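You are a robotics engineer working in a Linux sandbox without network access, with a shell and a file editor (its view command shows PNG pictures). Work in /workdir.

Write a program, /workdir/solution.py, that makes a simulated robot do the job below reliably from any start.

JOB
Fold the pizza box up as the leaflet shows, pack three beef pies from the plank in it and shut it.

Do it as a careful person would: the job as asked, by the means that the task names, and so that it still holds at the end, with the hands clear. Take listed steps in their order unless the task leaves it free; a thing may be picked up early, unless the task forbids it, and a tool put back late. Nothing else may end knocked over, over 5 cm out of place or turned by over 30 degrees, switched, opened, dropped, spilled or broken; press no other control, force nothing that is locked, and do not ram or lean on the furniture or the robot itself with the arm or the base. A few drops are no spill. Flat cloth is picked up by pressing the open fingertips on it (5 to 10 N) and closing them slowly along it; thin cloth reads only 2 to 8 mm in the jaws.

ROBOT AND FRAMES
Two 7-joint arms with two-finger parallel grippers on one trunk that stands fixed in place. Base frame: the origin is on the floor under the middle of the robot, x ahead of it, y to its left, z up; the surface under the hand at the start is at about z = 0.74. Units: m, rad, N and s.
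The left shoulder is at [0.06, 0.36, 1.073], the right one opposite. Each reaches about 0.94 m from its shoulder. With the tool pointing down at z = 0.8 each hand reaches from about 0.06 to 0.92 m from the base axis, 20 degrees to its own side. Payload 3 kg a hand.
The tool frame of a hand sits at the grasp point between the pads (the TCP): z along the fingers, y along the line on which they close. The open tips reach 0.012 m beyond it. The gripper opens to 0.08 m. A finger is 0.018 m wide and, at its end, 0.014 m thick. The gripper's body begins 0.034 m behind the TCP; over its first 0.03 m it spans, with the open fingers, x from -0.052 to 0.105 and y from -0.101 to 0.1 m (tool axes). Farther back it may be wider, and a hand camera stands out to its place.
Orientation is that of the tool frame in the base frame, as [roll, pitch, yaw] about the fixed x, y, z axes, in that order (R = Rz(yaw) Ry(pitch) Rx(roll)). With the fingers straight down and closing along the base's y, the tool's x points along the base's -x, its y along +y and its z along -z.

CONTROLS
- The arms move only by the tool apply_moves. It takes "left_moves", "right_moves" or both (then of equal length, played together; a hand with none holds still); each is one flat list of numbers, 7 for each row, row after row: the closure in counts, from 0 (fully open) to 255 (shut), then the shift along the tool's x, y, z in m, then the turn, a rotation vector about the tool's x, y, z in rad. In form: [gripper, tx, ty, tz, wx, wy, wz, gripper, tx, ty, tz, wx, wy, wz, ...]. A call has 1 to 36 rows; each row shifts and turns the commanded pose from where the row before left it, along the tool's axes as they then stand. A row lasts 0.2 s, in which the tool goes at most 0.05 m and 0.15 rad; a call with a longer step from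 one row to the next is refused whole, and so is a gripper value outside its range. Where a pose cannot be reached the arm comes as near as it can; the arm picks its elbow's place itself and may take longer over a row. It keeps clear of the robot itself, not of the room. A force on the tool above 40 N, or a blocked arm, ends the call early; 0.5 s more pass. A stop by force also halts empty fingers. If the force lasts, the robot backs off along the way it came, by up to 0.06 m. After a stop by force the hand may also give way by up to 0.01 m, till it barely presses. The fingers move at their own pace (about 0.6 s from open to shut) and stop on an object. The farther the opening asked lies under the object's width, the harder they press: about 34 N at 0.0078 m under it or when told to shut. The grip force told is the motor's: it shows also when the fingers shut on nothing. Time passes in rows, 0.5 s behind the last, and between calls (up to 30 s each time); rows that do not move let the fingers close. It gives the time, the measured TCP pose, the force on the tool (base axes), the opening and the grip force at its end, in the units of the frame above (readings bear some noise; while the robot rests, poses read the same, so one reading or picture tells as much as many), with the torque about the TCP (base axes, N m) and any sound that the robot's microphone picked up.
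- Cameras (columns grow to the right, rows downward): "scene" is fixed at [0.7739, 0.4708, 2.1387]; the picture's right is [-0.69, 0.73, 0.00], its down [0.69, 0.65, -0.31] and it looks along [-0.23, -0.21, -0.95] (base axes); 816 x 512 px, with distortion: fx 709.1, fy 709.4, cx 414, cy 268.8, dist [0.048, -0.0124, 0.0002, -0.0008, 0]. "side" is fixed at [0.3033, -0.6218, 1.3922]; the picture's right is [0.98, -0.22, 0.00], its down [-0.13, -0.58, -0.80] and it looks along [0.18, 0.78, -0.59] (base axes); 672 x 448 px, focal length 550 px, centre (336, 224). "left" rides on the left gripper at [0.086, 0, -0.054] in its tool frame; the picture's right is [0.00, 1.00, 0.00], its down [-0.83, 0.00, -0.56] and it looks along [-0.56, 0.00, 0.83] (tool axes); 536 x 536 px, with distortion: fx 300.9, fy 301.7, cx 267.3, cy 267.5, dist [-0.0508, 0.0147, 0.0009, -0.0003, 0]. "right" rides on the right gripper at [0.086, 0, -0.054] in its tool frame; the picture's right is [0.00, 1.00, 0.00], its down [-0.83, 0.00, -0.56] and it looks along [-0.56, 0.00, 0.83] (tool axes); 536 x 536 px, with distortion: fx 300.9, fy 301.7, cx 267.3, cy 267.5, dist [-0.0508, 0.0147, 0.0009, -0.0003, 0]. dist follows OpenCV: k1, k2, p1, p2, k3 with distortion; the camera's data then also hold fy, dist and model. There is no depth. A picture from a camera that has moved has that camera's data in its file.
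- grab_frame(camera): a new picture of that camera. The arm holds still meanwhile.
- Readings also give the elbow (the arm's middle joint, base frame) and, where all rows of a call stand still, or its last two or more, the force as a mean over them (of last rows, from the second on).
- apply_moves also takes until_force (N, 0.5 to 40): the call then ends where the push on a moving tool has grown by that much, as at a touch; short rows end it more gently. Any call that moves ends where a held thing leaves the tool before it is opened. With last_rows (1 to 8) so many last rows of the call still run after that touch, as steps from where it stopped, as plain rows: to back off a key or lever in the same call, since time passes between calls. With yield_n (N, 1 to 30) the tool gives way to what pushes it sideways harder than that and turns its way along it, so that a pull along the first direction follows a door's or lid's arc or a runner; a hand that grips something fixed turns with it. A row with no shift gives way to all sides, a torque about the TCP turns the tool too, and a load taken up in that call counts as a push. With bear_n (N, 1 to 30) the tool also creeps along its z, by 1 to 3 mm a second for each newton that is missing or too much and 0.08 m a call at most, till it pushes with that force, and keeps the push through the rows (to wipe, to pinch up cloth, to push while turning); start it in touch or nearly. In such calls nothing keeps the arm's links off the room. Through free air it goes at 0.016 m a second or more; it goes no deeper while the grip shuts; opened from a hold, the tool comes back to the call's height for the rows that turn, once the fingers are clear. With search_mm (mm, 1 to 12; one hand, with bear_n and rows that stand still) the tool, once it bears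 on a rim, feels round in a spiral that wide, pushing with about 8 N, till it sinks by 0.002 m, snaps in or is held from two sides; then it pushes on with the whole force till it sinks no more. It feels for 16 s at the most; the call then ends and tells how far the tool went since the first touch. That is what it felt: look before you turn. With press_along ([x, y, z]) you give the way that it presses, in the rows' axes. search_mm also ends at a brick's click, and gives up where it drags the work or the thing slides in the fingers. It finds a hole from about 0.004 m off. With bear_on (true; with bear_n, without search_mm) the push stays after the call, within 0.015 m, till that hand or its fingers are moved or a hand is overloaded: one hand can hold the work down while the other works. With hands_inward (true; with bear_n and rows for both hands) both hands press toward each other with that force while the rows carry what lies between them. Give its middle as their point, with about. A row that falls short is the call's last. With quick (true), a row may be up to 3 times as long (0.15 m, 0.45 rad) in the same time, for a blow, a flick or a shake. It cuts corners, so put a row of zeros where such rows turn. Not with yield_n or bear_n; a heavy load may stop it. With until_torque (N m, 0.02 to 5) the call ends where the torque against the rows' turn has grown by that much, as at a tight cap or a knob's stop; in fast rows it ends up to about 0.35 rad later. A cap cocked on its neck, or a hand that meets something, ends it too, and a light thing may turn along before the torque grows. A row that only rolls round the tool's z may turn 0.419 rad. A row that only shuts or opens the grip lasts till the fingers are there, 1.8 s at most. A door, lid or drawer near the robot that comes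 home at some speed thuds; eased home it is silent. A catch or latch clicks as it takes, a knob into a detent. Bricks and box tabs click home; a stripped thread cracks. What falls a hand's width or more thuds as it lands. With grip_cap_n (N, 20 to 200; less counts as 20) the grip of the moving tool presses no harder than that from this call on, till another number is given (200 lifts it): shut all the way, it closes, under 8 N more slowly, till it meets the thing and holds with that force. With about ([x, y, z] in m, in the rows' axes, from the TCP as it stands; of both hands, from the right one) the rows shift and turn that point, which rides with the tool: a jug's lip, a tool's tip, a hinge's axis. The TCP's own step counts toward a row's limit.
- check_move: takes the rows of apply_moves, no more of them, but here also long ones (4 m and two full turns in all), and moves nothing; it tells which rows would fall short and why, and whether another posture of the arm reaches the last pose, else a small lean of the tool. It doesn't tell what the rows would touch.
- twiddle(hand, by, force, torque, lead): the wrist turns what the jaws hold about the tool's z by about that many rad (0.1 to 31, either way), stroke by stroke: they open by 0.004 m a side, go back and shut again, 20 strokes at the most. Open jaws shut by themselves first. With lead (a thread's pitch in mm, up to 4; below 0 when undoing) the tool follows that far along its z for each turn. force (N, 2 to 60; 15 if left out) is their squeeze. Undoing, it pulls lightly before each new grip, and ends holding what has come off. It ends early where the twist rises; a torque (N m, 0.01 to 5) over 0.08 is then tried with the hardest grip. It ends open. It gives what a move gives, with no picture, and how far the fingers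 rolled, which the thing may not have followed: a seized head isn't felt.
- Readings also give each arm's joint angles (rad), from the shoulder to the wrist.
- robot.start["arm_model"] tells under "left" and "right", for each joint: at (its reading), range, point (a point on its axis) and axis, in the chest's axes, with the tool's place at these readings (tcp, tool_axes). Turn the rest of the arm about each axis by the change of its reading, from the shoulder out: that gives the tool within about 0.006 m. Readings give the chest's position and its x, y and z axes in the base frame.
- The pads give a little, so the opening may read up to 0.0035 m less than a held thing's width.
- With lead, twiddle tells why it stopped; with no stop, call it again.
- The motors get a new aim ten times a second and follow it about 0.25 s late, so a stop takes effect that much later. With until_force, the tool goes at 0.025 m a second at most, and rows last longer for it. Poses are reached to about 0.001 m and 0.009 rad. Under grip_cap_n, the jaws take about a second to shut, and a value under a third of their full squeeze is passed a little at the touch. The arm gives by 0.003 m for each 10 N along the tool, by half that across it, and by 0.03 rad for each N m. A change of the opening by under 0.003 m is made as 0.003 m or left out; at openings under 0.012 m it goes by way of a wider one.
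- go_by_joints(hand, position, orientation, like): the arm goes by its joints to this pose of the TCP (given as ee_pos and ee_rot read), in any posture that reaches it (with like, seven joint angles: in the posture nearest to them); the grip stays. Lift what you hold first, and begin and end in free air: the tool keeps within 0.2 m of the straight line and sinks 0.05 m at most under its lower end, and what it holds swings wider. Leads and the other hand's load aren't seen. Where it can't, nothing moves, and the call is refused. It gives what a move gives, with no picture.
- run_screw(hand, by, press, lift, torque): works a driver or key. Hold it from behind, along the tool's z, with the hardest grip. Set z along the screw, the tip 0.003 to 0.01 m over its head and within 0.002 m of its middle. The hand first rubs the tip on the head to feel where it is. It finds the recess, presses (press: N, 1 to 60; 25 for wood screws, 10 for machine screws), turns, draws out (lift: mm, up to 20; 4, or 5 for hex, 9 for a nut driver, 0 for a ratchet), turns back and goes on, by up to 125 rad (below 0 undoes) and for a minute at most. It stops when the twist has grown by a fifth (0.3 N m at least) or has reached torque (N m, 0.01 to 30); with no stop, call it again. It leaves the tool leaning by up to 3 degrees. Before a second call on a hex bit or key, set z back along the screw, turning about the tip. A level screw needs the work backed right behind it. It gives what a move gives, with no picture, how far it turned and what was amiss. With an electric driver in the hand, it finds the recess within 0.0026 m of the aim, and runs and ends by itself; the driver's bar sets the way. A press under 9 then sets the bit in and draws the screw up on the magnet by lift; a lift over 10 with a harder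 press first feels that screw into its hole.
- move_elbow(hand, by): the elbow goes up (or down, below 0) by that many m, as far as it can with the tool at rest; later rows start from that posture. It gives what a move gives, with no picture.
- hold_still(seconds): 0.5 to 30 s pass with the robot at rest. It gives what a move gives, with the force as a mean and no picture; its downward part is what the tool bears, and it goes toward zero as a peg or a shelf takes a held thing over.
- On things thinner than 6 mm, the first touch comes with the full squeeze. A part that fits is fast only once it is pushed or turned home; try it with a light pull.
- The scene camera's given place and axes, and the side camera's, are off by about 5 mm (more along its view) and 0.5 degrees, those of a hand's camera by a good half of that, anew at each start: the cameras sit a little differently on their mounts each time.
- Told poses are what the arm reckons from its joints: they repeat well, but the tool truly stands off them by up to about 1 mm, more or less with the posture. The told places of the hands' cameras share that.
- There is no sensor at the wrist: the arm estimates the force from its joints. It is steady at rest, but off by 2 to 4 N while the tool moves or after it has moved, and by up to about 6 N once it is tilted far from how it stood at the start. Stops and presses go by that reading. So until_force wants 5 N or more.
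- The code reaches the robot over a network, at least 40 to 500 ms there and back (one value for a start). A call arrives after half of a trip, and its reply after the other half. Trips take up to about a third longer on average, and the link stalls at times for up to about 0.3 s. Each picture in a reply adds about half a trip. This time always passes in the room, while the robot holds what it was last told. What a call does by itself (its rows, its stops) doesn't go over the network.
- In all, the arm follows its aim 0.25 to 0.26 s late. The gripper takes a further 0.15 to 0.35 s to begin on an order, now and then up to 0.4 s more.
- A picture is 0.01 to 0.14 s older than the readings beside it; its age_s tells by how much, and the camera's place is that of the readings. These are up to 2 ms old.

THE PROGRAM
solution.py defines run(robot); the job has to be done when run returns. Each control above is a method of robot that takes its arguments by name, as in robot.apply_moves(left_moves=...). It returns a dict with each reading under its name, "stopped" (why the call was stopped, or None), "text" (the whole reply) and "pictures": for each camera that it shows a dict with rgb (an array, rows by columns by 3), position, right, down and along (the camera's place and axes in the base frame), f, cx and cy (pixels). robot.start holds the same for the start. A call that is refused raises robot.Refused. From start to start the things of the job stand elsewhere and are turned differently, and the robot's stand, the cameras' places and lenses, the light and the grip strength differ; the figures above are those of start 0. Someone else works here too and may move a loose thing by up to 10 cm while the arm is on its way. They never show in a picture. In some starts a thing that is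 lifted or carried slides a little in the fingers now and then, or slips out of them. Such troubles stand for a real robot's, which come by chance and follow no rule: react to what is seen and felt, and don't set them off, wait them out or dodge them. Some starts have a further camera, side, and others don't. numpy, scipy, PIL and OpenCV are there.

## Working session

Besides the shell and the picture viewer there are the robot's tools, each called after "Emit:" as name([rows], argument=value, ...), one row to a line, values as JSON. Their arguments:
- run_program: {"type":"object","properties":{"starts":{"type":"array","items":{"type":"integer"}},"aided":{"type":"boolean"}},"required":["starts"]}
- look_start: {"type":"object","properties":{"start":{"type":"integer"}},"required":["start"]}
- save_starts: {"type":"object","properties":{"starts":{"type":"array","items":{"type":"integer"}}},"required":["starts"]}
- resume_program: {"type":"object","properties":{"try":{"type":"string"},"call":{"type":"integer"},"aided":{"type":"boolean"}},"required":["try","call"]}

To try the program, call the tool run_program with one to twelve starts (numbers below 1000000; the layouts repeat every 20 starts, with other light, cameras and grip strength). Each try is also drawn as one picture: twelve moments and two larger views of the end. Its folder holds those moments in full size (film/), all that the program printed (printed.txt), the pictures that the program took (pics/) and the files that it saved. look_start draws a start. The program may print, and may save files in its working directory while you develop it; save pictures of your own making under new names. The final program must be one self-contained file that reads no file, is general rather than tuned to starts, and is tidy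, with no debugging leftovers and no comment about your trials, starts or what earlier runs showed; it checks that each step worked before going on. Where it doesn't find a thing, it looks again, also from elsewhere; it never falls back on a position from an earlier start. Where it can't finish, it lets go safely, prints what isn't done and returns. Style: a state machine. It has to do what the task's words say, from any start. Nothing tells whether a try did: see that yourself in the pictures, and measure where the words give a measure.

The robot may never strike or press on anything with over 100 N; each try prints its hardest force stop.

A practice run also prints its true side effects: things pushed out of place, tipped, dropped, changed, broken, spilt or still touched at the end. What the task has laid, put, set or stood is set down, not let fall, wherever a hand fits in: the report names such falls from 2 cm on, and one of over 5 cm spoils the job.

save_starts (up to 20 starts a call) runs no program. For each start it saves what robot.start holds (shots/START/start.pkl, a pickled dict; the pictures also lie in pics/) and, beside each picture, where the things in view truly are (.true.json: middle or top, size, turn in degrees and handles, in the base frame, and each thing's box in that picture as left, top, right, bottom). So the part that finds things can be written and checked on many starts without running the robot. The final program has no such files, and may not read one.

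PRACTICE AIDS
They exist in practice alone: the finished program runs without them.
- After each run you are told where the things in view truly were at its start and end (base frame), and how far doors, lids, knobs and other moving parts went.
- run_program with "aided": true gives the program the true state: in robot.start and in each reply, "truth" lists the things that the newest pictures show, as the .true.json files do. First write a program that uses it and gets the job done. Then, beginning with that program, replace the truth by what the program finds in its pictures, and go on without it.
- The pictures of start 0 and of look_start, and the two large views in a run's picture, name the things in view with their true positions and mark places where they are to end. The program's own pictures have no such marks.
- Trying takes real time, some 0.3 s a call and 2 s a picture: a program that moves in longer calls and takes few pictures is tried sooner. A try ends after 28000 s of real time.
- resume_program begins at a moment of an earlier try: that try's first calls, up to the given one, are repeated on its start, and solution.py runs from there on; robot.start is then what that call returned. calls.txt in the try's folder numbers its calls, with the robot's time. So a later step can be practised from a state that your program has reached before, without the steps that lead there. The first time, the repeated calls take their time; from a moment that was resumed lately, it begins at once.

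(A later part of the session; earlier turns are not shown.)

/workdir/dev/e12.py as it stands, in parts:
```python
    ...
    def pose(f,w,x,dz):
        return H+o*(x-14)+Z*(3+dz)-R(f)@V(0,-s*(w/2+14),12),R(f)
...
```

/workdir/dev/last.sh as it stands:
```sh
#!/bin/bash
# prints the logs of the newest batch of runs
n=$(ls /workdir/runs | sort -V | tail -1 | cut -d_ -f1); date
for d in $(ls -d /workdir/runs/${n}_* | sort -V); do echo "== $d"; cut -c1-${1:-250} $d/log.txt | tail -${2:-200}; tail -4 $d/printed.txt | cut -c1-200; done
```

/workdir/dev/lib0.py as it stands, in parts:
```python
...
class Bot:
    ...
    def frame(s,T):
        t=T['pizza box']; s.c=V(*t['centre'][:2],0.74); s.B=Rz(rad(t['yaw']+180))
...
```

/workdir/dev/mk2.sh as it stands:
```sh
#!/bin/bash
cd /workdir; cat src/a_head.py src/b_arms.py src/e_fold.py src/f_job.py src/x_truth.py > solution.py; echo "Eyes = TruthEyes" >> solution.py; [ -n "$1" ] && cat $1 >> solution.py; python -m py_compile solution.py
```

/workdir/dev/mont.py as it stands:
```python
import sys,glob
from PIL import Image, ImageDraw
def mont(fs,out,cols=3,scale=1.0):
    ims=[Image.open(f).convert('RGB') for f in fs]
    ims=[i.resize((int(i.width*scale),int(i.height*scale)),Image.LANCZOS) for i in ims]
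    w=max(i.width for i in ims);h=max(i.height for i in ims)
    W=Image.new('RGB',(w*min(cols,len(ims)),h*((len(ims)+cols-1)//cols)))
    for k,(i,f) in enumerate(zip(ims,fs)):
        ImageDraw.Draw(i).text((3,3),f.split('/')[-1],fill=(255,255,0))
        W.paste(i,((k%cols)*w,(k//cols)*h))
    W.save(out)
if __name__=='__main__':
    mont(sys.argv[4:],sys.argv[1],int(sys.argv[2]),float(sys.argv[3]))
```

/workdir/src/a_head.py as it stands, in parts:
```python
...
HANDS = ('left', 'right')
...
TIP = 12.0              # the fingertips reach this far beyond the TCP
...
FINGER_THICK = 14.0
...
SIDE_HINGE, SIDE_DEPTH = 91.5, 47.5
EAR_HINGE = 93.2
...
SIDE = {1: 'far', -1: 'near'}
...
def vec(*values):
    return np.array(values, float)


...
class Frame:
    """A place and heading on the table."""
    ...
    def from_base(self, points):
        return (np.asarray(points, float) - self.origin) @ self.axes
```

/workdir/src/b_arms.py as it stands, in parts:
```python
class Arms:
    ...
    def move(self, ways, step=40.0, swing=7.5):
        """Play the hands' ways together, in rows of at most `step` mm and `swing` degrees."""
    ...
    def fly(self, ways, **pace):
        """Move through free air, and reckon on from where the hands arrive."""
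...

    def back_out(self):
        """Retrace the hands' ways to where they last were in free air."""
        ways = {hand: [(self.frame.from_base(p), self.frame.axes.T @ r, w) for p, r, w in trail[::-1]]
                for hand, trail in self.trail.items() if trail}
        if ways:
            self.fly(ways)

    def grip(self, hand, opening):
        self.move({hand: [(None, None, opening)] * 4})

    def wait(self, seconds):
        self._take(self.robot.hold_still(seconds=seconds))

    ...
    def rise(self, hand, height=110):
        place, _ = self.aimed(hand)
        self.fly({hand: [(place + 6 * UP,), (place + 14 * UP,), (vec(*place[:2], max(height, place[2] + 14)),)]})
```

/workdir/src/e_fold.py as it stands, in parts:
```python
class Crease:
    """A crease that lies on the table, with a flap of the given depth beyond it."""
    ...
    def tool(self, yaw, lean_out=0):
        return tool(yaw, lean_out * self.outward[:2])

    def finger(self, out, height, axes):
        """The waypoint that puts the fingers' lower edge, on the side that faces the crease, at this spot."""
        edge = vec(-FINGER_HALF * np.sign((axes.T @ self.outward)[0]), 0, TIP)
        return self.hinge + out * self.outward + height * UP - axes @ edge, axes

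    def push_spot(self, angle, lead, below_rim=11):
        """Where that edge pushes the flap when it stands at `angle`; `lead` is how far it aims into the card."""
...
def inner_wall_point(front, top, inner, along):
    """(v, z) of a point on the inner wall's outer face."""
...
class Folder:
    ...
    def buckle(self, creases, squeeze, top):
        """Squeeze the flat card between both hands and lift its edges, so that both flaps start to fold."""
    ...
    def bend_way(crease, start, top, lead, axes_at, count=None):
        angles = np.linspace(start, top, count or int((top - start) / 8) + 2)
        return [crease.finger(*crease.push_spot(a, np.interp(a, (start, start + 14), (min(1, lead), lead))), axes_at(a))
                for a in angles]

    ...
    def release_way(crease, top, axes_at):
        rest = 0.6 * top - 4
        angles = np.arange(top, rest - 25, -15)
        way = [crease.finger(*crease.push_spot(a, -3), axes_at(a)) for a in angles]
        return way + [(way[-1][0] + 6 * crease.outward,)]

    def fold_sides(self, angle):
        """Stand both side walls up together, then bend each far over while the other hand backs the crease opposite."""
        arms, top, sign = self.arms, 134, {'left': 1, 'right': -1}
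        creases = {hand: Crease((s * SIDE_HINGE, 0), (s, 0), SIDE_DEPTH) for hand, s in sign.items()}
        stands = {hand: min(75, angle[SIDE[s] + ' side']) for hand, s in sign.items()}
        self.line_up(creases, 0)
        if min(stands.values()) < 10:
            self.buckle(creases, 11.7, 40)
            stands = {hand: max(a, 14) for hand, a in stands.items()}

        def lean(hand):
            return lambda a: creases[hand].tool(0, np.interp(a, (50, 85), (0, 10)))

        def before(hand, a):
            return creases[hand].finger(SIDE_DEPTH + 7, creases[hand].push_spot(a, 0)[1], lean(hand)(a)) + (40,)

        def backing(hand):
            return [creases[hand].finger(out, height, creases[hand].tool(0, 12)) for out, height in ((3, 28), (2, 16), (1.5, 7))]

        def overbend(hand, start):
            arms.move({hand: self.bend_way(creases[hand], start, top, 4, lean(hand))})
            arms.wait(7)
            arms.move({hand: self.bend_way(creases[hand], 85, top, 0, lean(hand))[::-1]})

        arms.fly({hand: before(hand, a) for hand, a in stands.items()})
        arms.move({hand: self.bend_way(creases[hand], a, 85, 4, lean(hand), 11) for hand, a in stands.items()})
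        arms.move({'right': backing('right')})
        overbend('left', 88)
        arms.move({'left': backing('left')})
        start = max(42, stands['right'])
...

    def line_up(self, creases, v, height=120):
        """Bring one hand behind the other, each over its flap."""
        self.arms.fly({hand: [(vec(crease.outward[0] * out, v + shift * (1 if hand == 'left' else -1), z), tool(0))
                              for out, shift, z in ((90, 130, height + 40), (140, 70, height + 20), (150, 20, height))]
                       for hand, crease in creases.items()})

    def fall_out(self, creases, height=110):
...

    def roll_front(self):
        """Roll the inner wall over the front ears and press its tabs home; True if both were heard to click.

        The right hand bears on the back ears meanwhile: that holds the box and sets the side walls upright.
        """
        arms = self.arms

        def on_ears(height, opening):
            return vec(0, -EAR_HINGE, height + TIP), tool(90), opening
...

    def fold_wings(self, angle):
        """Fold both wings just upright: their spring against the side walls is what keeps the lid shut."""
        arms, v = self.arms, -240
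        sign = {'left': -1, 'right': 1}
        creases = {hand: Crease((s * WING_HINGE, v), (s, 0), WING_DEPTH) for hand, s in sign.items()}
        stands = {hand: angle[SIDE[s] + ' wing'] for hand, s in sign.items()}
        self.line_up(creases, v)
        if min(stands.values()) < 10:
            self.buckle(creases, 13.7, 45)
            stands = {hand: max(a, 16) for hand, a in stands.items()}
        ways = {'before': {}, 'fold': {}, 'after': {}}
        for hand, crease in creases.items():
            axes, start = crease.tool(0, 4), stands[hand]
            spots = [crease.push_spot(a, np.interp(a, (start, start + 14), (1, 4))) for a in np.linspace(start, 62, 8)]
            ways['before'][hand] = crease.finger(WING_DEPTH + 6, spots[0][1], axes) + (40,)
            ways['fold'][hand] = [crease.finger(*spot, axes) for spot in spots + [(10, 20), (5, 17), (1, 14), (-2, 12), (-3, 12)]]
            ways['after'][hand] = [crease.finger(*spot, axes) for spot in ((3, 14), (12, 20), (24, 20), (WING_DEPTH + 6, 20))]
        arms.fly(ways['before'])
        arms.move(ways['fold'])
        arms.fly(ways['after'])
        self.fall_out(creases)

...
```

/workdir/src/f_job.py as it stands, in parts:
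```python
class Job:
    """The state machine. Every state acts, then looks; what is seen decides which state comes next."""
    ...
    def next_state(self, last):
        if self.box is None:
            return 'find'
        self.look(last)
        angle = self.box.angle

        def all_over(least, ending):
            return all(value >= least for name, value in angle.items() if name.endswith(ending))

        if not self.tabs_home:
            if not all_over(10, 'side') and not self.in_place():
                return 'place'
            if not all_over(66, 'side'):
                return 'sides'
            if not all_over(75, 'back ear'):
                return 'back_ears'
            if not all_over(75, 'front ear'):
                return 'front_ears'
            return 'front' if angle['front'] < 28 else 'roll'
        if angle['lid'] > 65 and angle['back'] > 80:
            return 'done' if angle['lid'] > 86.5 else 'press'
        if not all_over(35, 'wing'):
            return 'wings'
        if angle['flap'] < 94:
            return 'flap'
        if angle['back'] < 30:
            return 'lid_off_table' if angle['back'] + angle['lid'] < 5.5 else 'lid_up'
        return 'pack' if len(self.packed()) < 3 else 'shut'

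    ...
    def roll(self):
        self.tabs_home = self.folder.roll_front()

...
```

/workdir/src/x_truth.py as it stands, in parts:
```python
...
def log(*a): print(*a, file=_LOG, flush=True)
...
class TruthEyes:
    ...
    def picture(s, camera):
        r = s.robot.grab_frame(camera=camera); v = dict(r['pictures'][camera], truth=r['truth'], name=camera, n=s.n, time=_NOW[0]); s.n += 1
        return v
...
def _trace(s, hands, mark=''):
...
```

```bash
cd /workdir && cut -c1-190 runs/057_start15/trace.txt | sed -n 20,42p; echo; grep -A16 "^2[01][0-9] raise_front" runs/057_start11/trace.txt | head -34 | cut -c1-190; grep -h -i "front\|roll\|ears" runs/03[4-7]*/log.txt | cut -c1-200 | tail -22; cat dev/lib3.py
```

```text
50 buckle/fold_sides l[155 0 25] e[0.4 0.3 -0.1] F[1 0 -1] w40 r[-154 -0 26] e[0.4 -0.2 0.9] F[1 1 1] w40 elb 26 -19 fS=13 nS=13
51 fold_sides/sides l[155 0 15] e[-0.3 0.3 -0.4] F[0 2 -0] w40 r[-155 -0 16] e[-0.2 -0.1 0.7] F[0 -0 -0] w40 elb 39 5 
54 fold_sides/sides l[107 0 49] e[3 0.1 1.6] F[7 2 -1] w40 r[-105 -0 47] e[-1.4 -0.4 -0.5] F[-6 -0 -1] w40 elb 58 46 nS=80 fS=91
STOP 55 fold_sides/sides r[-106 1 25] e[0 0 0] F[-3 -1 0] w40 elb 58 66 fS=84
58 back_out/let_go l[157 1 16] e[2.5 0.3 0.9] F[0 2 -0] w40 r[-155 -1 15] e[0.4 -1 -0.8] F[-0 -1 -1] w40 elb 39 3 fS=44 nS=41
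60 rise/<lambda> l[157 1 150] e[-0.5 0.3 -0.4] F[1 1 -1] w40 elb 33 3 
62 rise/<lambda> r[-154 -0 151] e[0.3 0.8 0.6] F[-1 -0 -1] w40 elb 33 -1 
64 view_from_above/look l[-30 80 230] e[-0.2 -0.1 0.2] F[2 1 -1] w80 r[-30 -250 230] e[-0.5 0.3 0.4] F[-2 0 1] w80 elb -22 -80 
69 line_up/fold_sides l[151 20 120] e[1.4 -0.2 -0.1] F[1 1 -2] w80 r[-152 -21 119] e[-1.5 -0.8 -1.4] F[-1 -0 0] w80 elb 32 2 
70 fold_sides/sides l[155 -1 35] e[0.1 -0.6 -0.1] F[1 1 -1] w40 r[-154 0 35] e[0.6 0.1 0.8] F[-1 0 0] w40 elb 35 -14 
73 fold_sides/sides l[105 0 49] e[1 0.2 0.8] F[6 3 -0] w40 r[-106 -0 48] e[-1.7 -0.3 -0.4] F[-5 -0 -0] w40 elb 53 25 fS=93 nS=82
74 fold_sides/sides r[-106 0 17] e[-1.3 0.3 0 ] F[-4 0 2] w40 elb 53 53 nS=80 fS=89
76 overbend/fold_sides l[76 0 39] e[1.2 0.1 2.7] F[5 2 3] w40 elb 55 55 fS=136
86 overbend/fold_sides l[108 1 48] e[-0.5 0.6 -0.2] F[2 2 1] w40 elb 53 55 nS=64 fS=104
87 fold_sides/sides l[106 -0 20] e[2.1 -0 3 ] F[5 2 2] w40 elb 61 56 nS=74 fS=102
88 fold_sides/sides r[-156 0 35] e[-0.8 0 0.3] F[-1 1 -1] w40 elb 61 -23 fS=80 nS=45
92 overbend/fold_sides r[-83 0 36] e[-7.6 0.5 -0.7] F[-24 -1 2] w40 elb 59 16 nS=76 fS=137 fBe=-3 fFe=-2
102 overbend/fold_sides r[-108 -0 48] e[-0.3 -0.1 -0.2] F[-0 0 -0] w40 elb 61 17 nS=57 fS=135 back=2
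103 fold_sides/sides l[147 0 15] e[-0.6 0.1 0.3] F[-0 1 0] w40 r[-147 -0 46] e[0.1 -0.2 0.1] F[-0 0 1] w40 elb 54 20 fS=83 nS=45 fBe=-1 back=0
105 fall_out/fold_sides l[91 131 150] e[-0.2 1.1 -0.3] F[1 2 -0] w40 r[-90 -130 150] e[0.9 -0 -0.4] F[1 -0 -0] w40 elb 15 4 
107 view_from_above/look l[-30 80 230] e[-0 0 -0.4] F[1 2 -1] w80 r[-30 -249 230] e[-0 0.9 0 ] F[-1 0 -2] w80 elb -21 -34 
110 line_up/fold_sides l[151 20 121] e[0.5 -0.5 1.3] F[1 2 0] w80 r[-151 -20 120] e[-0.8 -0.2 -0.5] F[0 -0 1] w80 elb 32 2 
111 fold_sides/sides l[156 0 47] e[-0.3 0.1 0 ] F[1 1 0] w40 r[-154 -1 36] e[0.5 -0.6 -0.1] F[-1 -1 -0] w40 elb 44 -18 

207 raise_front/front l[-0 210 140] e[-0.3 -0.2 0.5] F[2 1 1] w20 r[0 -90 140] e[0.2 0.2 0.1] F[-2 -1 1] w20 elb 77 -30 
208 press/raise_front r[-0 -72 19] e[-0.2 0.2 0.1] F[-2 -1 2] w20 elb 77 -51 
210 press/raise_front r[0 -71 16] e[0.3 1 8.9] F[-8 -4 22] w20 elb 77 -50 
212 lift_edge/raise_front l[-0 210 16] e[-0.3 0.2 -0.1] F[2 1 -1] w20 elb 99 -50 
214 lift_edge/raise_front l[1 204 14] e[0.9 5.2 -1.3] F[2 14 -2] w20 elb 98 -51 
217 lift_edge/raise_front l[-0 210 25] e[-0.3 -1.1 -0.5] F[2 -0 -1] w20 elb 98 -50 inner=11 top=2
218 raise_front/front l[-1 206 14] e[-0.5 -0.8 -0.9] F[1 -1 0] w20 elb 98 -50 
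221 raise_front/front l[0 90 87] e[0.3 0.2 1.3] F[3 -0 2] w20 elb 99 -50 inner=34 top=11 front=86
227 raise_front/front l[1 191 120] e[0.5 0.7 0 ] F[1 -1 0] w20 elb 80 -49 inner=21 top=4 front=39
229 rise/raise_front r[0 -72 110] e[0.1 -0 -0.2] F[-1 -0 1] w20 elb 79 -42 
232 view_from_above/look l[-29 79 230] e[1 -0.5 -0.3] F[2 0 -1] w80 r[-29 -250 230] e[0.9 -0.4 -0.1] F[-1 1 2] w80 elb 37 5 
235 roll_front/roll l[-1 215 140] e[-1 -0.3 0.2] F[-0 -1 -1] w25 r[-0 -93 138] e[-0.4 0.7 0.5] F[-1 1 1] w80 elb 50 -37 
236 roll_front/roll r[-0 -93 66] e[-0.4 -0 0.5] F[-1 -0 1] w80 elb 49 -47 
241 roll_front/roll r[1 -92 52] e[1.1 1.2 9 ] F[-7 -2 22] w58 elb 49 -48 fBe=92 nBe=93 nS=90 fS=87
242 roll_front/roll l[-0 186 76] e[-0.4 -0.1 0.2] F[1 0 -1] w25 elb 68 -48 
246 roll_front/roll l[1 90 71] e[0.6 1.9 0.7] F[3 4 5] w24 elb 78 -48 top=40 inner=43 front=91 nFe=97 fFe=97
248 roll_front/roll l[0 85 41] e[0.4 -1.3 3.4] F[2 -0 7] w26 elb 80 -49 top=91 inner=51 nFe=91 fFe=92 fS=89
250 rise/roll_front r[-1 -93 110] e[-0.6 -0.2 -0.5] F[-2 0 2] w62 elb 80 -43 top=94 nBe=91 fBe=90
STOP 255 roll_front/roll l[1 88 36] e[0 0 0] F[0 1 2] w17 elb 83 -43 inner=74 front=89 top=89 nFe=90 fFe=90
261 back_out/let_go l[-0 186 77] e[0 0 0.4] F[0 -0 -2] w26 elb 64 -43 top=84 inner=59 lid=3 back=3
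263 rise/<lambda> l[-0 185 149] e[-0.1 -1 -0.7] F[2 0 -2] w26 elb 45 -43 top=81 inner=57
264 rise/<lambda> r[-0 -93 150] e[0.4 0.1 0 ] F[-1 -0 0] w62 elb 45 -36 front=87
267 view_from_above/look l[-30 79 229] e[-0.1 -0.8 -0.8] F[0 1 -2] w80 r[-31 -251 230] e[-0.8 -0.6 -0.5] F[-0 -0 0] w80 elb 39 5 inner=37 nS=81 top=53 fS=80 front=51 lid=-0
  roll 62 58 l t=168 p [ 0.3 89.2 71.3] e [0.3 0.7 1.3] F [-2.  1.  2.] w24.5 | far=87.4 near=88.7 fFe=91.2 nFe=91.2 fBe=93.9 nBe=93.0 front=90.6 top=20.9 inner=64.5 
  roll 59 50 l t=169 p [ 0.6 85.8 64.8] e [0.6 0.3 2.8] F [-1. -1.  7.] w24.7 | far=87.4 near=88.7 fFe=91.3 nFe=91.7 fBe=93.9 nBe=93.1 front=90.6 top=34.4 inner=66.2 
  roll 59 44 l t=170 p [ 0.3 84.7 59.3] e [ 0.3 -0.8  3.3] F [-1. -2.  6.] w25.0 | far=87.4 near=88.7 fFe=91.3 nFe=91.7 fBe=93.9 nBe=93.1 front=90.6 top=47.3 inner=66.4 
  roll 59 38 l t=171 p [ 0.7 84.5 53.6] e [ 0.7 -1.   3.6] F [-1. -2.  5.] w25.4 | far=87.4 near=88.7 fFe=91.7 nFe=91.8 fBe=93.9 nBe=93.1 front=90.6 top=59.1 inner=66.3 
  roll 59 32 l t=172 p [ 0.4 84.8 46.4] e [ 0.4 -0.7  2.4] F [-2. -3.  4.] w25.7 | far=87.7 near=88.8 fFe=91.7 nFe=90.9 fBe=93.9 nBe=93.1 front=89.9 top=71.2 inner=66.2 
  roll 60 26 l t=172 p [ 0.6 85.1 41. ] e [ 0.6 -1.4  3. ] F [-2. -4.  4.] w25.4 | far=88.1 near=88.8 fFe=91.3 nFe=90.8 fBe=93.9 nBe=93.1 front=89.3 top=78.0 inner=66.8 
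  close 20 22 l t=174 p [ 0.2 90.5 36.4] e [ 0.2 -2.7  2.4] F [-1. -5.  3.] w20.2 | far=88.4 near=88.9 fFe=89.5 nFe=89.5 fBe=93.9 nBe=93.1 front=88.5 top=81.1 inner=82.2 
  close 16 18 l t=175 p [ 0.7 90.  32.6] e [ 0.7 -3.2  2.6] F [-2. -6.  5.] w17.0 | far=88.4 near=88.9 fFe=89.6 nFe=89.5 fBe=93.8 nBe=93.0 front=88.7 top=80.9 inner=85.6 
  close 12 14 l t=176 p [ 0.6 90.1 31.3] e [ 0.6 -3.1  5.3] F [-4. -5. 10.] w15.8 | far=88.3 near=88.9 fFe=89.7 nFe=89.5 fBe=93.8 nBe=93.0 front=88.8 top=77.9 inner=90.3 
  close 9 10 l t=178 p [ 1.3 91.3 28.5] e [ 1.3 -2.2  6.5] F [-4. -3. 16.] w12.7 | far=88.2 near=88.9 fFe=89.8 nFe=89.8 fBe=93.8 nBe=93.1 front=89.4 top=71.1 inner=102.5 
  at l t=179 p [ 1.1 93.2 26.8] e [ 1.1 -1.8  6.8] F [-3. -2.  0.] w9.1 | far=88.8 near=89.1 fFe=89.6 nFe=89.6 fBe=93.3 nBe=93.2 front=89.9 top=72.9 inner=107.3 
  unheld l t=174 p [ 0.7 85.4 40.4] e [ 0.   0.2 -0.6] F [-2. -3.  3.] w25.7 | far=88.2 near=88.2 fFe=91.2 nFe=90.9 fBe=91.1 nBe=90.8 front=89.3 top=78.4 inner=66.9 
  close 20 22 l t=176 p [-0.4 88.6 32.1] e [-0.4  0.6 -1.9] F [-3. -3.  3.] w21.1 | far=88.5 near=88.5 fFe=89.5 nFe=89.5 fBe=90.8 nBe=90.5 front=88.3 top=81.3 inner=79.2 
  close 16 18 l t=177 p [-0.  90.6 29.5] e [-0.   0.6 -0.5] F [-3. -3.  4.] w18.2 | far=88.6 near=88.6 fFe=89.6 nFe=89.6 fBe=90.8 nBe=90.4 front=88.7 top=82.3 inner=83.4 
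  close 12 14 l t=179 p [-0.1 90.7 29.4] e [-0.1 -1.3  3.4] F [-4. -5. 14.] w16.3 | far=88.4 near=88.4 fFe=90.5 nFe=90.5 fBe=90.7 nBe=90.4 front=89.6 top=76.9 inner=91.0 
  close 9 10 l t=180 p [ 0.2 92.  27. ] e [ 0.2 -1.2  5. ] F [-5. -2. 18.] w13.4 | far=88.2 near=88.2 fFe=90.5 nFe=90.5 fBe=90.6 nBe=90.3 front=89.9 top=70.8 inner=102.0 
  close 5 10 l t=182 p [ 0.4 92.4 25.8] e [ 0.4 -0.8  3.8] F [-5. -2. 16.] w9.4 | far=88.6 near=88.6 fFe=89.6 nFe=89.6 fBe=90.5 nBe=90.2 front=89.9 top=75.4 inner=104.9 
  close 5 6 l t=183 p [ 0.1 92.2 21.4] e [ 0.1 -1.   3.4] F [-2. -4. 14.] w9.4 | far=88.7 near=88.7 fFe=89.6 nFe=89.6 fBe=90.4 nBe=90.1 front=89.7 top=78.6 inner=101.8 
  close 5 3 l t=184 p [ 0.2 92.2 19.6] e [ 0.2 -1.   4.6] F [-4. -3. 17.] w9.4 | far=88.7 near=88.7 fFe=89.6 nFe=89.6 fBe=90.4 nBe=90.1 front=89.6 top=79.5 inner=100.9 
  close 5 0 l t=186 p [ 0.1 92.2 17.7] e [ 0.1 -1.   5.7] F [-6. -2. 23.] w9.4 | far=88.8 near=88.8 fFe=89.6 nFe=89.6 fBe=90.4 nBe=90.1 front=89.6 top=81.1 inner=99.4 
  open l t=187 p [-0.5 94.  17.6] e [-0.5  1.  -1.4] F [-4. -3.  4.] w30.2 | far=88.8 near=88.8 fFe=89.6 nFe=89.6 fBe=90.4 nBe=90.1 front=89.5 top=81.2 inner=97.9 
box [464.4 -15.6] 3.4 far=88.8 near=88.8 fFe=89.6 nFe=89.6 fBe=90.4 nBe=90.1 front=89.5 top=81.2 inner=97.9
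def raise_front(b,r=86):
    b.fly('right',(V(0,-100,110),ori(0)))
    press(b,'right',0,-72,ori(0,(8,0)),w=20,deep=9)
    T=edge_lift(b,'left',ori(-90,(0,-4)),147,49,1,top=50,d=5.5); b.locate('left','side')
    P=lambda a: T(96.5+r*cos(a)-147,max(2,1.5+r*sin(a)-13))
    b.fly('left',(T(52,2.5),))
    for part in np.array_split(np.arange(10,101,6),4):
        b.go('left',[(P(a),) for a in part]); b.brief('left','  raise %.0f'%tuple(part[-1]))
    b.last=b.r.hold_still(seconds=3); b.brief('left','  held')
    b.fly('left',[(P(a),) for a in np.arange(90,40,-12)]+[(V(0,190,120),)]); b.brief('left','  rest')
    unpress(b,'right'); b.free(right=(V(0,-170,110),ori(90)),left=(V(0,215,130),ori(0),42)); b.locate('left','side')
def chain(al,ta,io,s):
    "point on the inner wall's outer face"
    d=lambda a: V(cos(a),sin(a))
    return V(96.5,1.5)+48.2*d(al)+6.7*d(al+ta)+s*d(al+ta+io)+1.5*d(al+ta+io-90)
def press_ears(b,h='right'):
    P=lambda z,w: (V(0,-93.2,z+12),ori(90),w)
    b.fly(h,[P(100,80),P(54,80)])
    way=[]
    for z,w in((47,80),(44,74),(41,68),(38,62),(34,62),(31,62)): way+=[P(z,w)]*3
    for part in (way[:9],way[9:]):
        b.go(h,part); b.brief(h,'ears')
def roll_over(b,w=25,s=30):
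    A=lambda v,z,w=w: (V(0,v+14+w/2,z+12),ori(0),w)
    C=lambda *a: tuple(chain(*a,s).round())
    b.fly('left',[A(165,100),A(160,C(38,5,30)[1])])
    for part in([C(38,5,30),C(45,9,42),C(60,12,50)],[C(80,15,56)],[(62,58)],[(59,50)],[(59,44)],[(59,38)],[(59,32)],[(60,26)]):
        b.go('left',[A(*q) for q in part],step=8); b.brief('left','  roll %d %d'%tuple(part[-1]))
    close_roll(b)
def close_roll(b):
    b.sync('right'); unpress(b,'right'); b.brief('left','  unheld')
    for g,z in((20,22),(16,18),(12,14),(9,10),(5,10),(5,6),(5,3),(5,0)):
        b.go('left',[(V(0,min(93.2,98-g/2),z+12),ori(0),g),(None,),(None,)]); b.brief('left','  close %d %d'%(g,z))
    b.go('left',[(V(0,93,19),None,30),(None,),(None,)]); b.brief('left','  open')
    b.fly('left',(V(0,93,120),)); b.locate('left','side')
```

```bash
cd /workdir && grep -n " \(8[6-9]\|9[0-2]\|5[3-5]\)\.[0-9] s" runs/057_start15/calls.txt; cat > dev/x2.py <<'E'
def run(robot):
    job = Job(robot); arms = job.arms; eyes = job.eyes; F = job.folder
    arms.frame = Frame(412, -20, -0.3); arms.aim['left'] = (arms.aim['left'][0]-vec(2,0,3), arms.aim['left'][1])
    crease = Crease((-SIDE_HINGE, 0), (-1, 0), SIDE_DEPTH)
    eyes.picture('right'); eyes.picture('side'); eyes.picture('scene')
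    for k, p in enumerate(F.bend_way(crease, 42, 134, 4, lambda a: crease.tool(0, np.interp(a, (50, 85), (0, 10))))):
        try: arms.move({'right': p})
        except Trouble: break
        v = eyes.picture('side'); T = {t['name']: t for t in v['truth']}
        log(k, _trace(arms, HANDS), T['pizza box']['centre'], T['pizza box'].get('tilt'), [T.get('pizza box '+n, {}).get('now') for n in ('back wall','front wall','right back ear','right front ear')])
E
dev/mk2.sh dev/x2.py
```

```text
47:47 53.9 s apply_moves
48:48 55.2 s apply_moves
65:65 86.9 s apply_moves
66:66 88.5 s apply_moves
67:67 91.7 s apply_moves
```

Emit:
resume_program(try="057_start15", call=66, aided=true)

```text
start 15: the program ran to its end; ended at 102 s after 29 calls; force stops 1, the hardest at 40 N; side effects: pz box right side is still touched; pz box left side is still touched; picture: runs/058_start15/film.png
truly, at the start (base frame, m): pizza box middle [0.387, 0.09, 0.741], turned -175.0 degrees; beef pie middle [0.513, 0.53, 0.766], turned -144.0 degrees; pizza box inside top [0.388, 0.088, 0.743], turned -175.0 degrees; beef pie middle [0.378, 0.388, 0.766], turned 136.0 degrees; beef pie middle [0.436, 0.467, 0.766], turned 176.0 degrees; plank middle [0.441, 0.463, 0.746], turned -44.0 degrees; pizza box left side middle [0.503, 0.101, 0.741], turned to 0.0 degrees (shut 90.0, open 0.0); pizza box left back ear middle [0.513, -0.019, 0.741], turned to 0.0 degrees (shut 90.0, open 0.0); pizza box left front ear middle [0.491, 0.222, 0.741], turned to -0.0 degrees (shut 90.0, open 0.0); pizza box back wall middle [0.398, -0.03, 0.741], turned to -0.0 degrees (shut 90.0, open 0.0); pizza box front wall middle [0.376, 0.21, 0.741], turned to -0.0 degrees (shut 90.0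, open 0.0); pizza box wall top middle [0.374, 0.238, 0.741], turned to -0.0 degrees (shut 90.0, open 0.0); pizza box inner wall middle [0.371, 0.264, 0.741], turned to 0.0 degrees (shut 90.0, open 0.0); box leaflet middle [0.692, -0.086, 0.873], turned -95.0 degrees; pizza box right side middle [0.272, 0.079, 0.741], turned to 0.0 degrees (shut 90.0, open 0.0); pizza box left lid wing middle [0.515, -0.139, 0.741], turned to 0.0 degrees (shut 90.0, open 0.0)
truly, at the end (base frame, m): pizza box middle [0.413, -0.021, 0.741], turned 180.0 degrees; beef pie middle [0.513, 0.53, 0.766], turned -144.0 degrees; beef pie middle [0.378, 0.388, 0.766], turned 136.0 degrees; beef pie middle [0.436, 0.467, 0.766], turned 176.0 degrees; pizza box left side middle [0.507, -0.021, 0.766], turned to 83.8 degrees (shut 90.0, open 0.0); pizza box right side middle [0.339, -0.02, 0.758], turned to 136.8 degrees (shut 90.0, open 0.0); pizza box left front ear middle [0.508, 0.101, 0.765], turned to -1.1 degrees (shut 90.0, open 0.0); pizza box left back ear middle [0.507, -0.141, 0.765], turned to -1.2 degrees (shut 90.0, open 0.0); pizza box right back ear middle [0.338, -0.14, 0.759], turned to -1.9 degrees (shut 90.0, open 0.0); pizza box right front ear middle [0.339, 0.102, 0.759], turned to -1.9 degrees (shut 90.0, open 0.0); pizza box front wall middle [0.414, 0.1, 0.742], turned to 0.1 degrees (shut 90.0, open 0.0); pizza box back wall middle [0.412, -0.141, 0.741], turned to 0.0 degrees (shut 90.0, open 0.0); pizza box wall top middle [0.414, 0.128, 0.742], turned to -0.0 degrees (shut 90.0, open 0.0); box leaflet middle [0.692, -0.086, 0.873], turned -95.0 degrees; pizza box inner wall middle [0.414, 0.155, 0.742], turned to 0.0 degrees (shut 90.0, open 0.0); pizza box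 left lid wing middle [0.518, -0.261, 0.742], turned to 1.0 degrees (shut 90.0, open 0.0)
truly, parts that move: pizza box left side turns from 90 (shut) to 0 (open) degrees: 0 at the start, 0 to 136.5 on the way, 83.8 at the end; pizza box left back ear turns from 90 (shut) to 0 (open) degrees: 0 at the start, -3 to 0 on the way, -1.2 at the end; pizza box left front ear turns from 90 (shut) to 0 (open) degrees: -0 at the start, -2.9 to 0.5 on the way, -1.1 at the end; pizza box back wall turns from 90 (shut) to 0 (open) degrees: -0 at the start, -0.6 to 0.1 on the way, 0 at the end; pizza box front wall turns from 90 (shut) to 0 (open) degrees: -0 at the start, -0 to 0.2 on the way, 0.1 at the end; pizza box wall top turns from 90 (shut) to 0 (open) degrees: -0 at the start, -0 to -0 on the way, -0 at the end; pizza box inner wall turns from 90 (shut) to 0 (open) degrees: 0 at the start, 0 to 0 on the way, 0 at the end; pizza box right side turns from 90 (shut) to 0 (open) degrees: 0 at the start, 0 to 136.8 on the way, 136.8 at the end
```

```bash
cd /workdir && dev/last.sh 300; d=$(ls -d runs/* | sort -V | tail -1); python dev/mont.py pics/m.png 3 0.8 $(ls $d/pics/*side.png | sed -n '3p;6p;8p;10p;12p;15p')
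```

```text
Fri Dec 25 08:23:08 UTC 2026
== /workdir/runs/058_start15
0 90 l[104 0 18] e[2.1 0.2 3.2] F[3 3 -1] w40 r[-136 -1 34] e[-0.1 -0.5 -0.7] F[-1 0 -0] w40 elb 61 -26  [0.411, -0.021, 0.742] 0 [0.0, 0.1, 0.0, -0.0]
1 91 l[104 0 17] e[2.4 0.2 3 ] F[4 4 -0] w40 r[-130 -0 38] e[-0.3 -0.5 -0 ] F[-3 -0 -1] w40 elb 61 -25  [0.411, -0.021, 0.742] 0 [-0.0, 0.1, 0.0, -0.0]
2 92 l[104 0 17] e[2.5 0.2 3.1] F[4 3 -1] w40 r[-124 -1 41] e[-0.4 -0.6 -0.3] F[-3 -0 -1] w40 elb 61 -16  [0.411, -0.021, 0.742] 0 [-0.0, 0.1, 0.0, -0.0]
3 93 l[104 0 17] e[2.5 0.1 3 ] F[4 3 -1] w40 r[-119 -0 44] e[-0.4 -0 -0.7] F[-4 -0 -0] w40 elb 61 -9  [0.411, -0.021, 0.742] 0 [-0.1, 0.1, 0.0, -0.0]
4 94 l[105 1 17] e[2.8 0.3 2.9] F[4 3 -1] w40 r[-113 -0 46] e[-0 -0.2 -0.2] F[-3 -0 -0] w40 elb 61 -0  [0.412, -0.021, 0.742] 1 [-0.1, 0.1, 0.0, -0.0]
5 95 l[105 1 17] e[3.3 0.5 3.1] F[6 3 -2] w40 r[-108 0 48] e[-0.3 0.3 0.3] F[-6 -0 0] w40 elb 61 8  [0.412, -0.021, 0.744] 1 [-0.1, 0.1, 0.0, -0.0]
6 96 l[106 1 18] e[3.9 0.6 3.3] F[7 3 -2] w40 r[-103 -0 49] e[-1.2 -0 0.4] F[-7 0 -0] w40 elb 61 12  [0.413, -0.021, 0.744] 2 [-0.1, 0.1, 0.0, -0.0]
7 97 l[106 1 18] e[4 0.6 3.2] F[7 2 -2] w40 r[-97 0 47] e[-0.6 0.1 -0.5] F[-6 0 0] w40 elb 60 11  [0.413, -0.021, 0.744] 1 [-0.2, 0.1, 0.0, -0.0]
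8 98 l[106 1 18] e[4 0.5 3.3] F[7 2 -2] w40 r[-93 -0 46] e[-1.1 -0.2 -0.5] F[-7 1 1] w40 elb 61 12  [0.413, -0.021, 0.744] 1 [-0.2, 0.1, 0.0, -0.0]
9 98 l[106 1 18] e[4.1 0.5 3.2] F[7 2 -2] w40 r[-88 -0 45] e[-0.9 -0.2 -0.1] F[-6 0 1] w40 elb 60 12  [0.413, -0.021, 0.744] 1 [-0.2, 0.1, 0.0, -0.0]
10 100 l[106 1 18] e[4 0.5 3.3] F[7 2 -2] w40 r[-84 -0 42] e[-1.2 -0.2 -0.1] F[-6 0 0] w40 elb 61 13  [0.413, -0.021, 0.743] 1 [-0.3, 0.1, 0.0, -0.0]
11 100 l[105 1 18] e[3.6 0.4 3.2] F[6 2 -2] w40 r[-79 0 39] e[-0.6 0.1 -0.5] F[-7 -1 2] w40 elb 61 13  [0.412, -0.021, 0.742] 0 [-0.0, 0.1, 0.0, -0.0]
12 101 l[106 1 17] e[4 0.6 3.1] F[7 2 -2] w40 r[-77 0 37] e[-1.2 0.3 1 ] F[-8 -1 5] w40 elb 60 14  [0.413, -0.021, 0.741] 0 [0.0, 0.1, -1.7, -1.7]
```

View /workdir/pics/m.png

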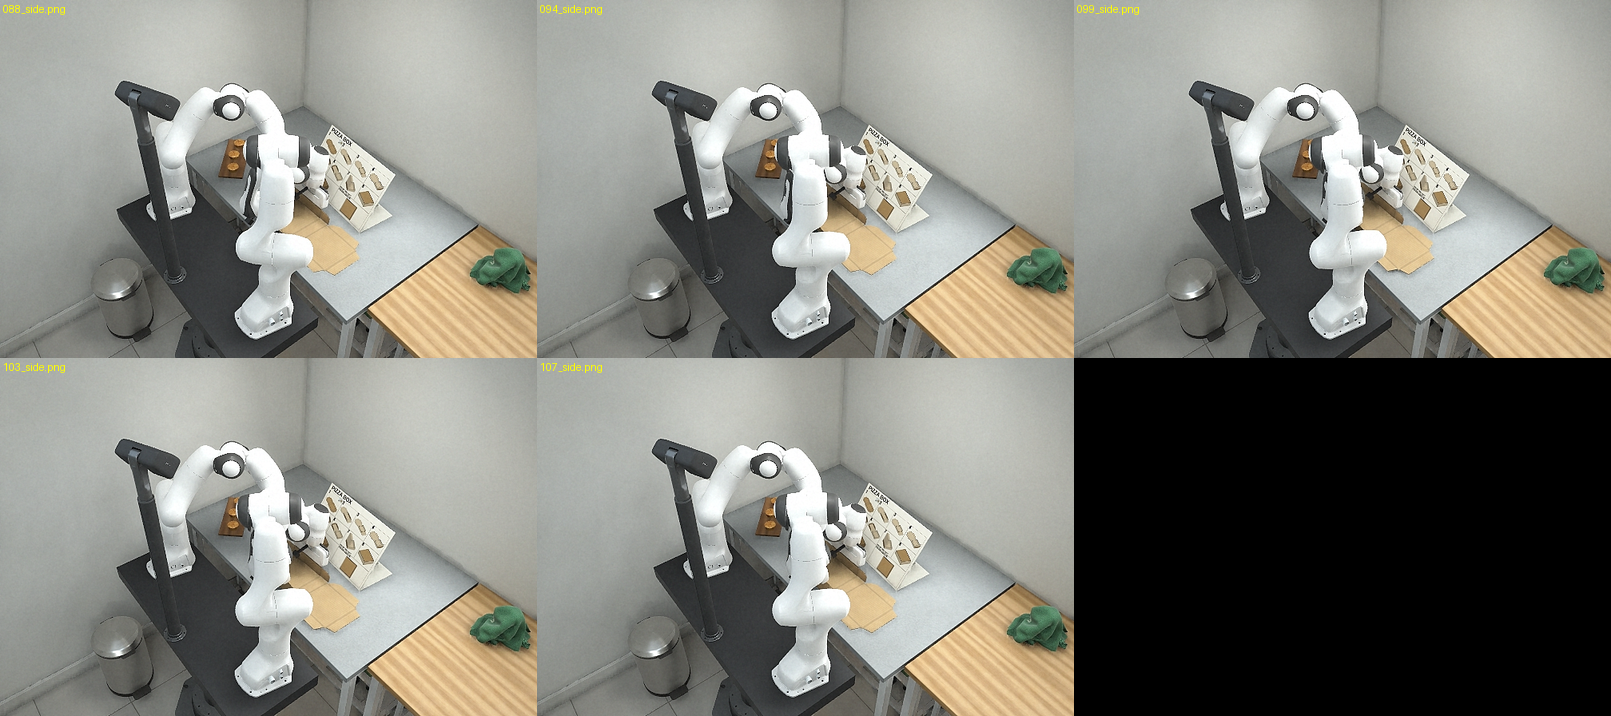

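```bash
cd /workdir && cat > dev/x2.py <<'E'
def run(robot):
    job = Job(robot); arms = job.arms; eyes = job.eyes; F = job.folder
    arms.frame = Frame(412, -20, -0.3)
    T = {t['name']: t for c in ('left','right','side','scene') for t in eyes.picture(c)['truth']}
    log(_trace(arms, HANDS))
    for k, t in T.items():
        if 'pizza' in k: log(k, t['centre'], t.get('tilt'), t.get('now'), t.get('pivot'), t.get('axis'))
E
dev/mk2.sh dev/x2.py
```

```text
(no output)
```

Emit:
resume_program(try="057_start15", call=67, aided=true)

```text
start 15: the program crashed; ended at 92 s after 4 calls; force stops 0; side effects: pz box right side is still touched; pz box left side is still touched; picture: runs/059_start15/film.png
truly, at the start (base frame, m): pizza box middle [0.387, 0.09, 0.741], turned -175.0 degrees; beef pie middle [0.513, 0.53, 0.766], turned -144.0 degrees; pizza box inside top [0.388, 0.088, 0.743], turned -175.0 degrees; beef pie middle [0.378, 0.388, 0.766], turned 136.0 degrees; beef pie middle [0.436, 0.467, 0.766], turned 176.0 degrees; plank middle [0.441, 0.463, 0.746], turned -44.0 degrees; pizza box left side middle [0.503, 0.101, 0.741], turned to 0.0 degrees (shut 90.0, open 0.0); pizza box left back ear middle [0.513, -0.019, 0.741], turned to 0.0 degrees (shut 90.0, open 0.0); pizza box left front ear middle [0.491, 0.222, 0.741], turned to -0.0 degrees (shut 90.0, open 0.0); pizza box back wall middle [0.398, -0.03, 0.741], turned to -0.0 degrees (shut 90.0, open 0.0); pizza box front wall middle [0.376, 0.21, 0.741], turned to -0.0 degrees (shut 90.0, open 0.0); pizza box wall top middle [0.374, 0.238, 0.741], turned to -0.0 degrees (shut 90.0, open 0.0); pizza box inner wall middle [0.371, 0.264, 0.741], turned to 0.0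 degrees (shut 90.0, open 0.0); box leaflet middle [0.692, -0.086, 0.873], turned -95.0 degrees; pizza box right side middle [0.272, 0.079, 0.741], turned to 0.0 degrees (shut 90.0, open 0.0); pizza box left lid wing middle [0.515, -0.139, 0.741], turned to 0.0 degrees (shut 90.0, open 0.0)
truly, at the end (base frame, m): pizza box middle [0.432, -0.019, 0.753], turned -180.0 degrees; beef pie middle [0.513, 0.53, 0.766], turned -144.0 degrees; pizza box inside top [0.433, -0.021, 0.754], turned -180.0 degrees; beef pie middle [0.378, 0.388, 0.766], turned 136.0 degrees; beef pie middle [0.436, 0.467, 0.766], turned 176.0 degrees; pizza box right side middle [0.339, -0.02, 0.788], turned to 76.3 degrees (shut 90.0, open 0.0); pizza box left side middle [0.508, -0.019, 0.76], turned to 137.7 degrees (shut 90.0, open 0.0); pizza box left back ear middle [0.51, -0.139, 0.761], turned to -4.0 degrees (shut 90.0, open 0.0); pizza box right back ear middle [0.34, -0.14, 0.788], turned to 0.0 degrees (shut 90.0, open 0.0); pizza box right front ear middle [0.338, 0.103, 0.788], turned to -0.0 degrees (shut 90.0, open 0.0); pizza box left front ear middle [0.508, 0.104, 0.761], turned to -3.7 degrees (shut 90.0, open 0.0); pizza box front wall middle [0.432, 0.102, 0.753], turned to 0.6 degrees (shut 90.0, open 0.0); pizza box back wall middle [0.434, -0.14, 0.753], turned to 1.4 degrees (shut 90.0, open 0.0); pizza box wall top middle [0.431, 0.129, 0.753], turned to -0.0 degrees (shut 90.0, open 0.0); box leaflet middle [0.692, -0.086, 0.873], turned -95.0 degrees; pizza box inner wall middle [0.431, 0.156, 0.753], turned to 0.0 degrees (shut 90.0, open 0.0)
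truly, parts that move: pizza box left side turns from 90 (shut) to 0 (open) degrees: 0 at the start, 0 to 137.7 on the way, 137.7 at the end; pizza box left back ear turns from 90 (shut) to 0 (open) degrees: 0 at the start, -4 to 0 on the way, -4 at the end; pizza box left front ear turns from 90 (shut) to 0 (open) degrees: -0 at the start, -3.7 to -0 on the way, -3.7 at the end; pizza box back wall turns from 90 (shut) to 0 (open) degrees: -0 at the start, -0 to 1.4 on the way, 1.4 at the end; pizza box front wall turns from 90 (shut) to 0 (open) degrees: -0 at the start, -0 to 0.6 on the way, 0.6 at the end; pizza box wall top turns from 90 (shut) to 0 (open) degrees: -0 at the start, -0 to -0 on the way, -0 at the end; pizza box inner wall turns from 90 (shut) to 0 (open) degrees: 0 at the start, 0 to 0 on the way, 0 at the end; pizza box right side turns from 90 (shut) to 0 (open) degrees: 0 at the start, 0 to 76.3 on the way, 76.3 at the end
Traceback (most recent call last):
  File "solution.py", line 921, in run
    if 'pizza' in k: log(k, t['centre'], t.get('tilt'), t.get('now'), t.get('pivot'), t.get('axis'))
                            ~^^^^^^^^^^
KeyError: 'centre'
```

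```bash
cd /workdir && dev/last.sh 300; d=$(ls -d runs/* | sort -V | tail -1); python dev/mont.py pics/m.png 2 1.4 $(ls $d/pics/*left.png | tail -1) $(ls $d/pics/*right.png | tail -1)
```

```text
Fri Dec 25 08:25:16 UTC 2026
== /workdir/runs/059_start15
92 l[115 2 22] e[0 0 0] F[22 2 2] w40 r[-83 0 36] e[0 0 0] F[-24 -1 2] w40 elb 59 16 nS=76 fS=137 fBe=-3 fFe=-2
pizza box [0.432, -0.019, 0.753] 7 None None None
  File "solution.py", line 921, in run
    if 'pizza' in k: log(k, t['centre'], t.get('tilt'), t.get('now'), t.get('pivot'), t.get('axis'))
                            ~^^^^^^^^^^
KeyError: 'centre'
```

View /workdir/pics/m.png

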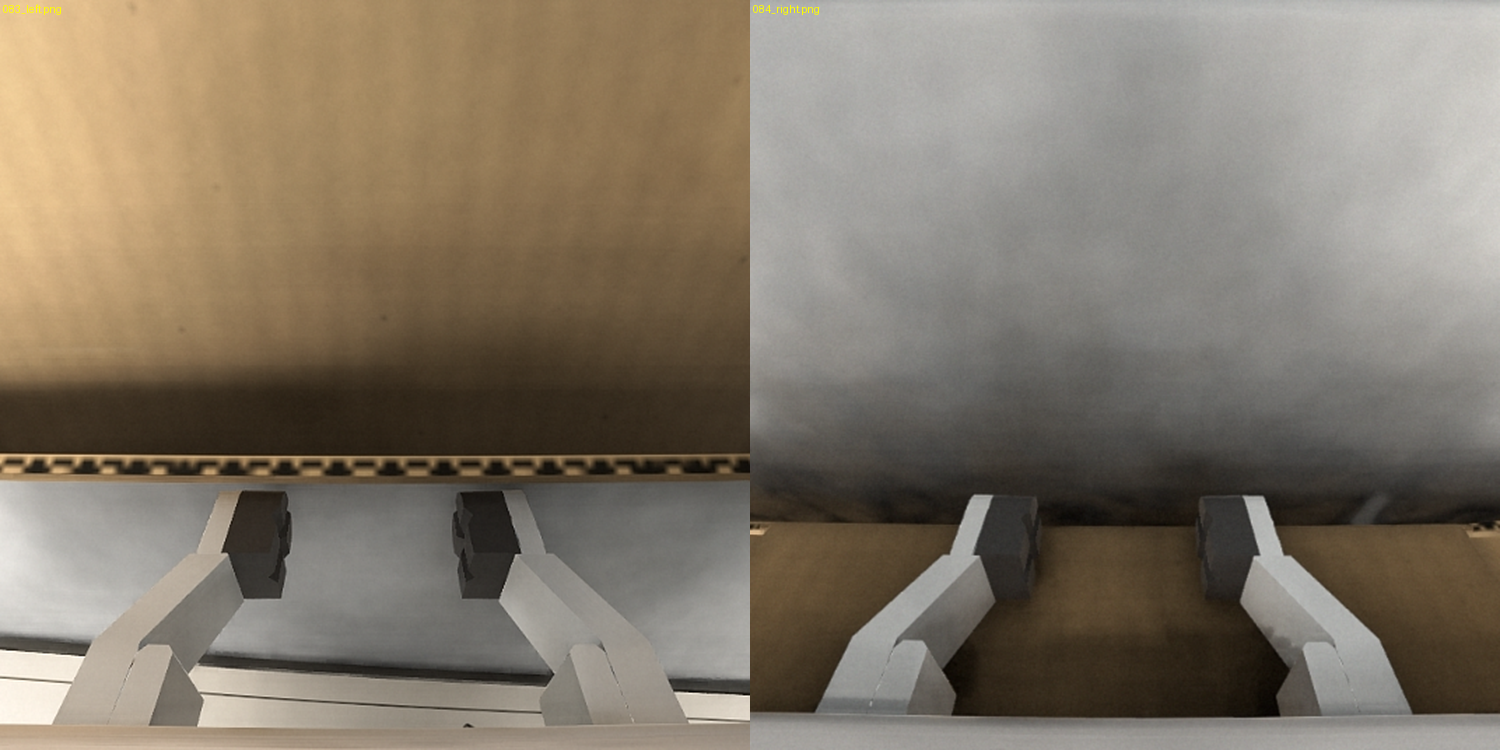

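```bash
cd /workdir && python - <<'E'
s=open('src/e_fold.py').read()
a=s.index("    def fold_sides(self"); b=s.index("    def line_up(self")
s=s[:a]+'''    def fold_sides(self, angle):
        """Bend both side walls far over at once; pushing at the same height, the hands back each other."""
        arms, top, sign = self.arms, 136, {'left': 1, 'right': -1}
        creases = {hand: Crease((s * SIDE_HINGE, 0), (s, 0), SIDE_DEPTH) for hand, s in sign.items()}
        stands = {hand: min(75, angle[SIDE[s] + ' side']) for hand, s in sign.items()}
        self.line_up(creases, 0)
        if min(stands.values()) < 10:
            self.buckle(creases, 11.7, 40)
            stands = {hand: max(a, 14) for hand, a in stands.items()}

        def lean(hand):
            return lambda a: creases[hand].tool(0, np.interp(a, (80, 125), (0, 25 if hand == 'left' else 16)))

        arms.fly({hand: crease.finger(SIDE_DEPTH + 7, crease.push_spot(stands[hand], 0)[1], tool(0)) + (40,)
                  for hand, crease in creases.items()})
        arms.move({hand: self.bend_way(crease, stands[hand], 85, 3, lean(hand), 11) + self.bend_way(crease, 60, top, 3, lean(hand), 13)[5:]
                   for hand, crease in creases.items()})
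        arms.wait(7)
        arms.fly({hand: self.release_way(crease, top, lean(hand)) for hand, crease in creases.items()})
        self.fall_out(creases)

'''+s[b:]
a=s.index("    def roll_front(self"); b=s.index("    def fold_wings(self")
s=s[:a]+'''    def roll_front(self, angle):
        """Roll the inner wall over the front ears and press its tabs home; True if both were heard to click.

        The right hand bears on the back ears meanwhile: that holds the box and sets the side walls upright.
        """
        arms = self.arms

        def on_ears(height, opening):
            return vec(0, -EAR_HINGE, height + TIP), tool(90), opening

        def leading(v, height):
            return vec(0, v + FINGER_THICK + 12.5, height + TIP), tool(0), 25

        def astride(opening, height):
            return [(vec(0, max(EAR_HINGE, 99 - opening / 2) if opening < 12 else 99 - opening / 2, height + TIP), None, opening)] * 3

        arms.fly({'left': (vec(0, 215, 140), tool(0), 25), 'right': on_ears(125, 80)})
        arms.fly({'right': [on_ears(100, 80), on_ears(54, 80)]})
        arms.move({'right': [on_ears(*spot) for spot in ((47, 80), (44, 74), (41, 68), (38, 62), (34, 62), (31, 62))
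                             for _ in range(3)]})
        now = vec(angle['front'], angle['top'], angle['inner'])
        missing = max(0, 80 - now[1] - now[2])
        level = vec(90, now[1] + 0.35 * missing, now[2] + 0.65 * missing)
        arc = [inner_wall_point(*(now + k * (level - now)), 30) for k in (0, 0.2, 0.45, 0.75)]
        arms.fly({'left': [leading(arc[0][0] + 20, 110), leading(arc[0][0] + 12, arc[0][1])]})
        arms.move({'left': [leading(*spot) for spot in arc] + [leading(62, 58)]}, step=8)
        arms.move({'left': [leading(59, 50), leading(59, 32), leading(59, 26)]}, step=3)
        arms.move({'left': astride(28, 21) + astride(28, 16) + astride(28, 11)})
        arms.rise('right')
        clicks = arms.clicks
        arms.move({'left': [pose for opening in (23, 18, 13, 9, 0, 0) for pose in astride(opening, 11)]})
        for height in (7, 3, 0, -2, -3.5):
            if arms.clicks < clicks + 2:
                arms.move({'left': [(vec(0, EAR_HINGE, height + TIP), None, 5)] * 3})
        arms.move({'left': [(vec(0, EAR_HINGE, 23), None, 30)] * 4})
        arms.fly({'left': (vec(0, EAR_HINGE, 120),)})
        return arms.clicks >= clicks + 2

'''.replace("max(EAR_HINGE, 99 - opening / 2) if opening < 12 else 99 - opening / 2","min(EAR_HINGE, 99 - opening / 2)")+s[b:]
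open('src/e_fold.py','w').write(s)
s=open('src/f_job.py').read()
s=s.replace("roll_front()","roll_front(self.box.angle)")
s=s.replace("if not all_over(66, 'side'):","if not all_over(60 if all_over(40, 'back ear') else 68, 'side'):")
open('src/f_job.py','w').write(s)
s=open('src/b_arms.py').read()
a=s.index("    def back_out"); b=s.index("    def grip(self")
s=s[:a]+'''    def back_out(self, distance=15):
        """Retrace the last bit of the hands' ways, to take the load off."""
        ways = {}
        for hand, trail in self.trail.items():
            far = [i for i, pose in enumerate(trail) if np.linalg.norm(pose[0] - self.aim[hand][0]) > distance]
            way = trail[far[-1] if far else 0:][::-1]
            if way:
                ways[hand] = [(self.frame.from_base(p), self.frame.axes.T @ r, w) for p, r, w in way]
        if ways:
            self.fly(ways)

'''+s[b:]
open('src/b_arms.py','w').write(s)
E
dev/mk2.sh
```

```text
(no output)
```

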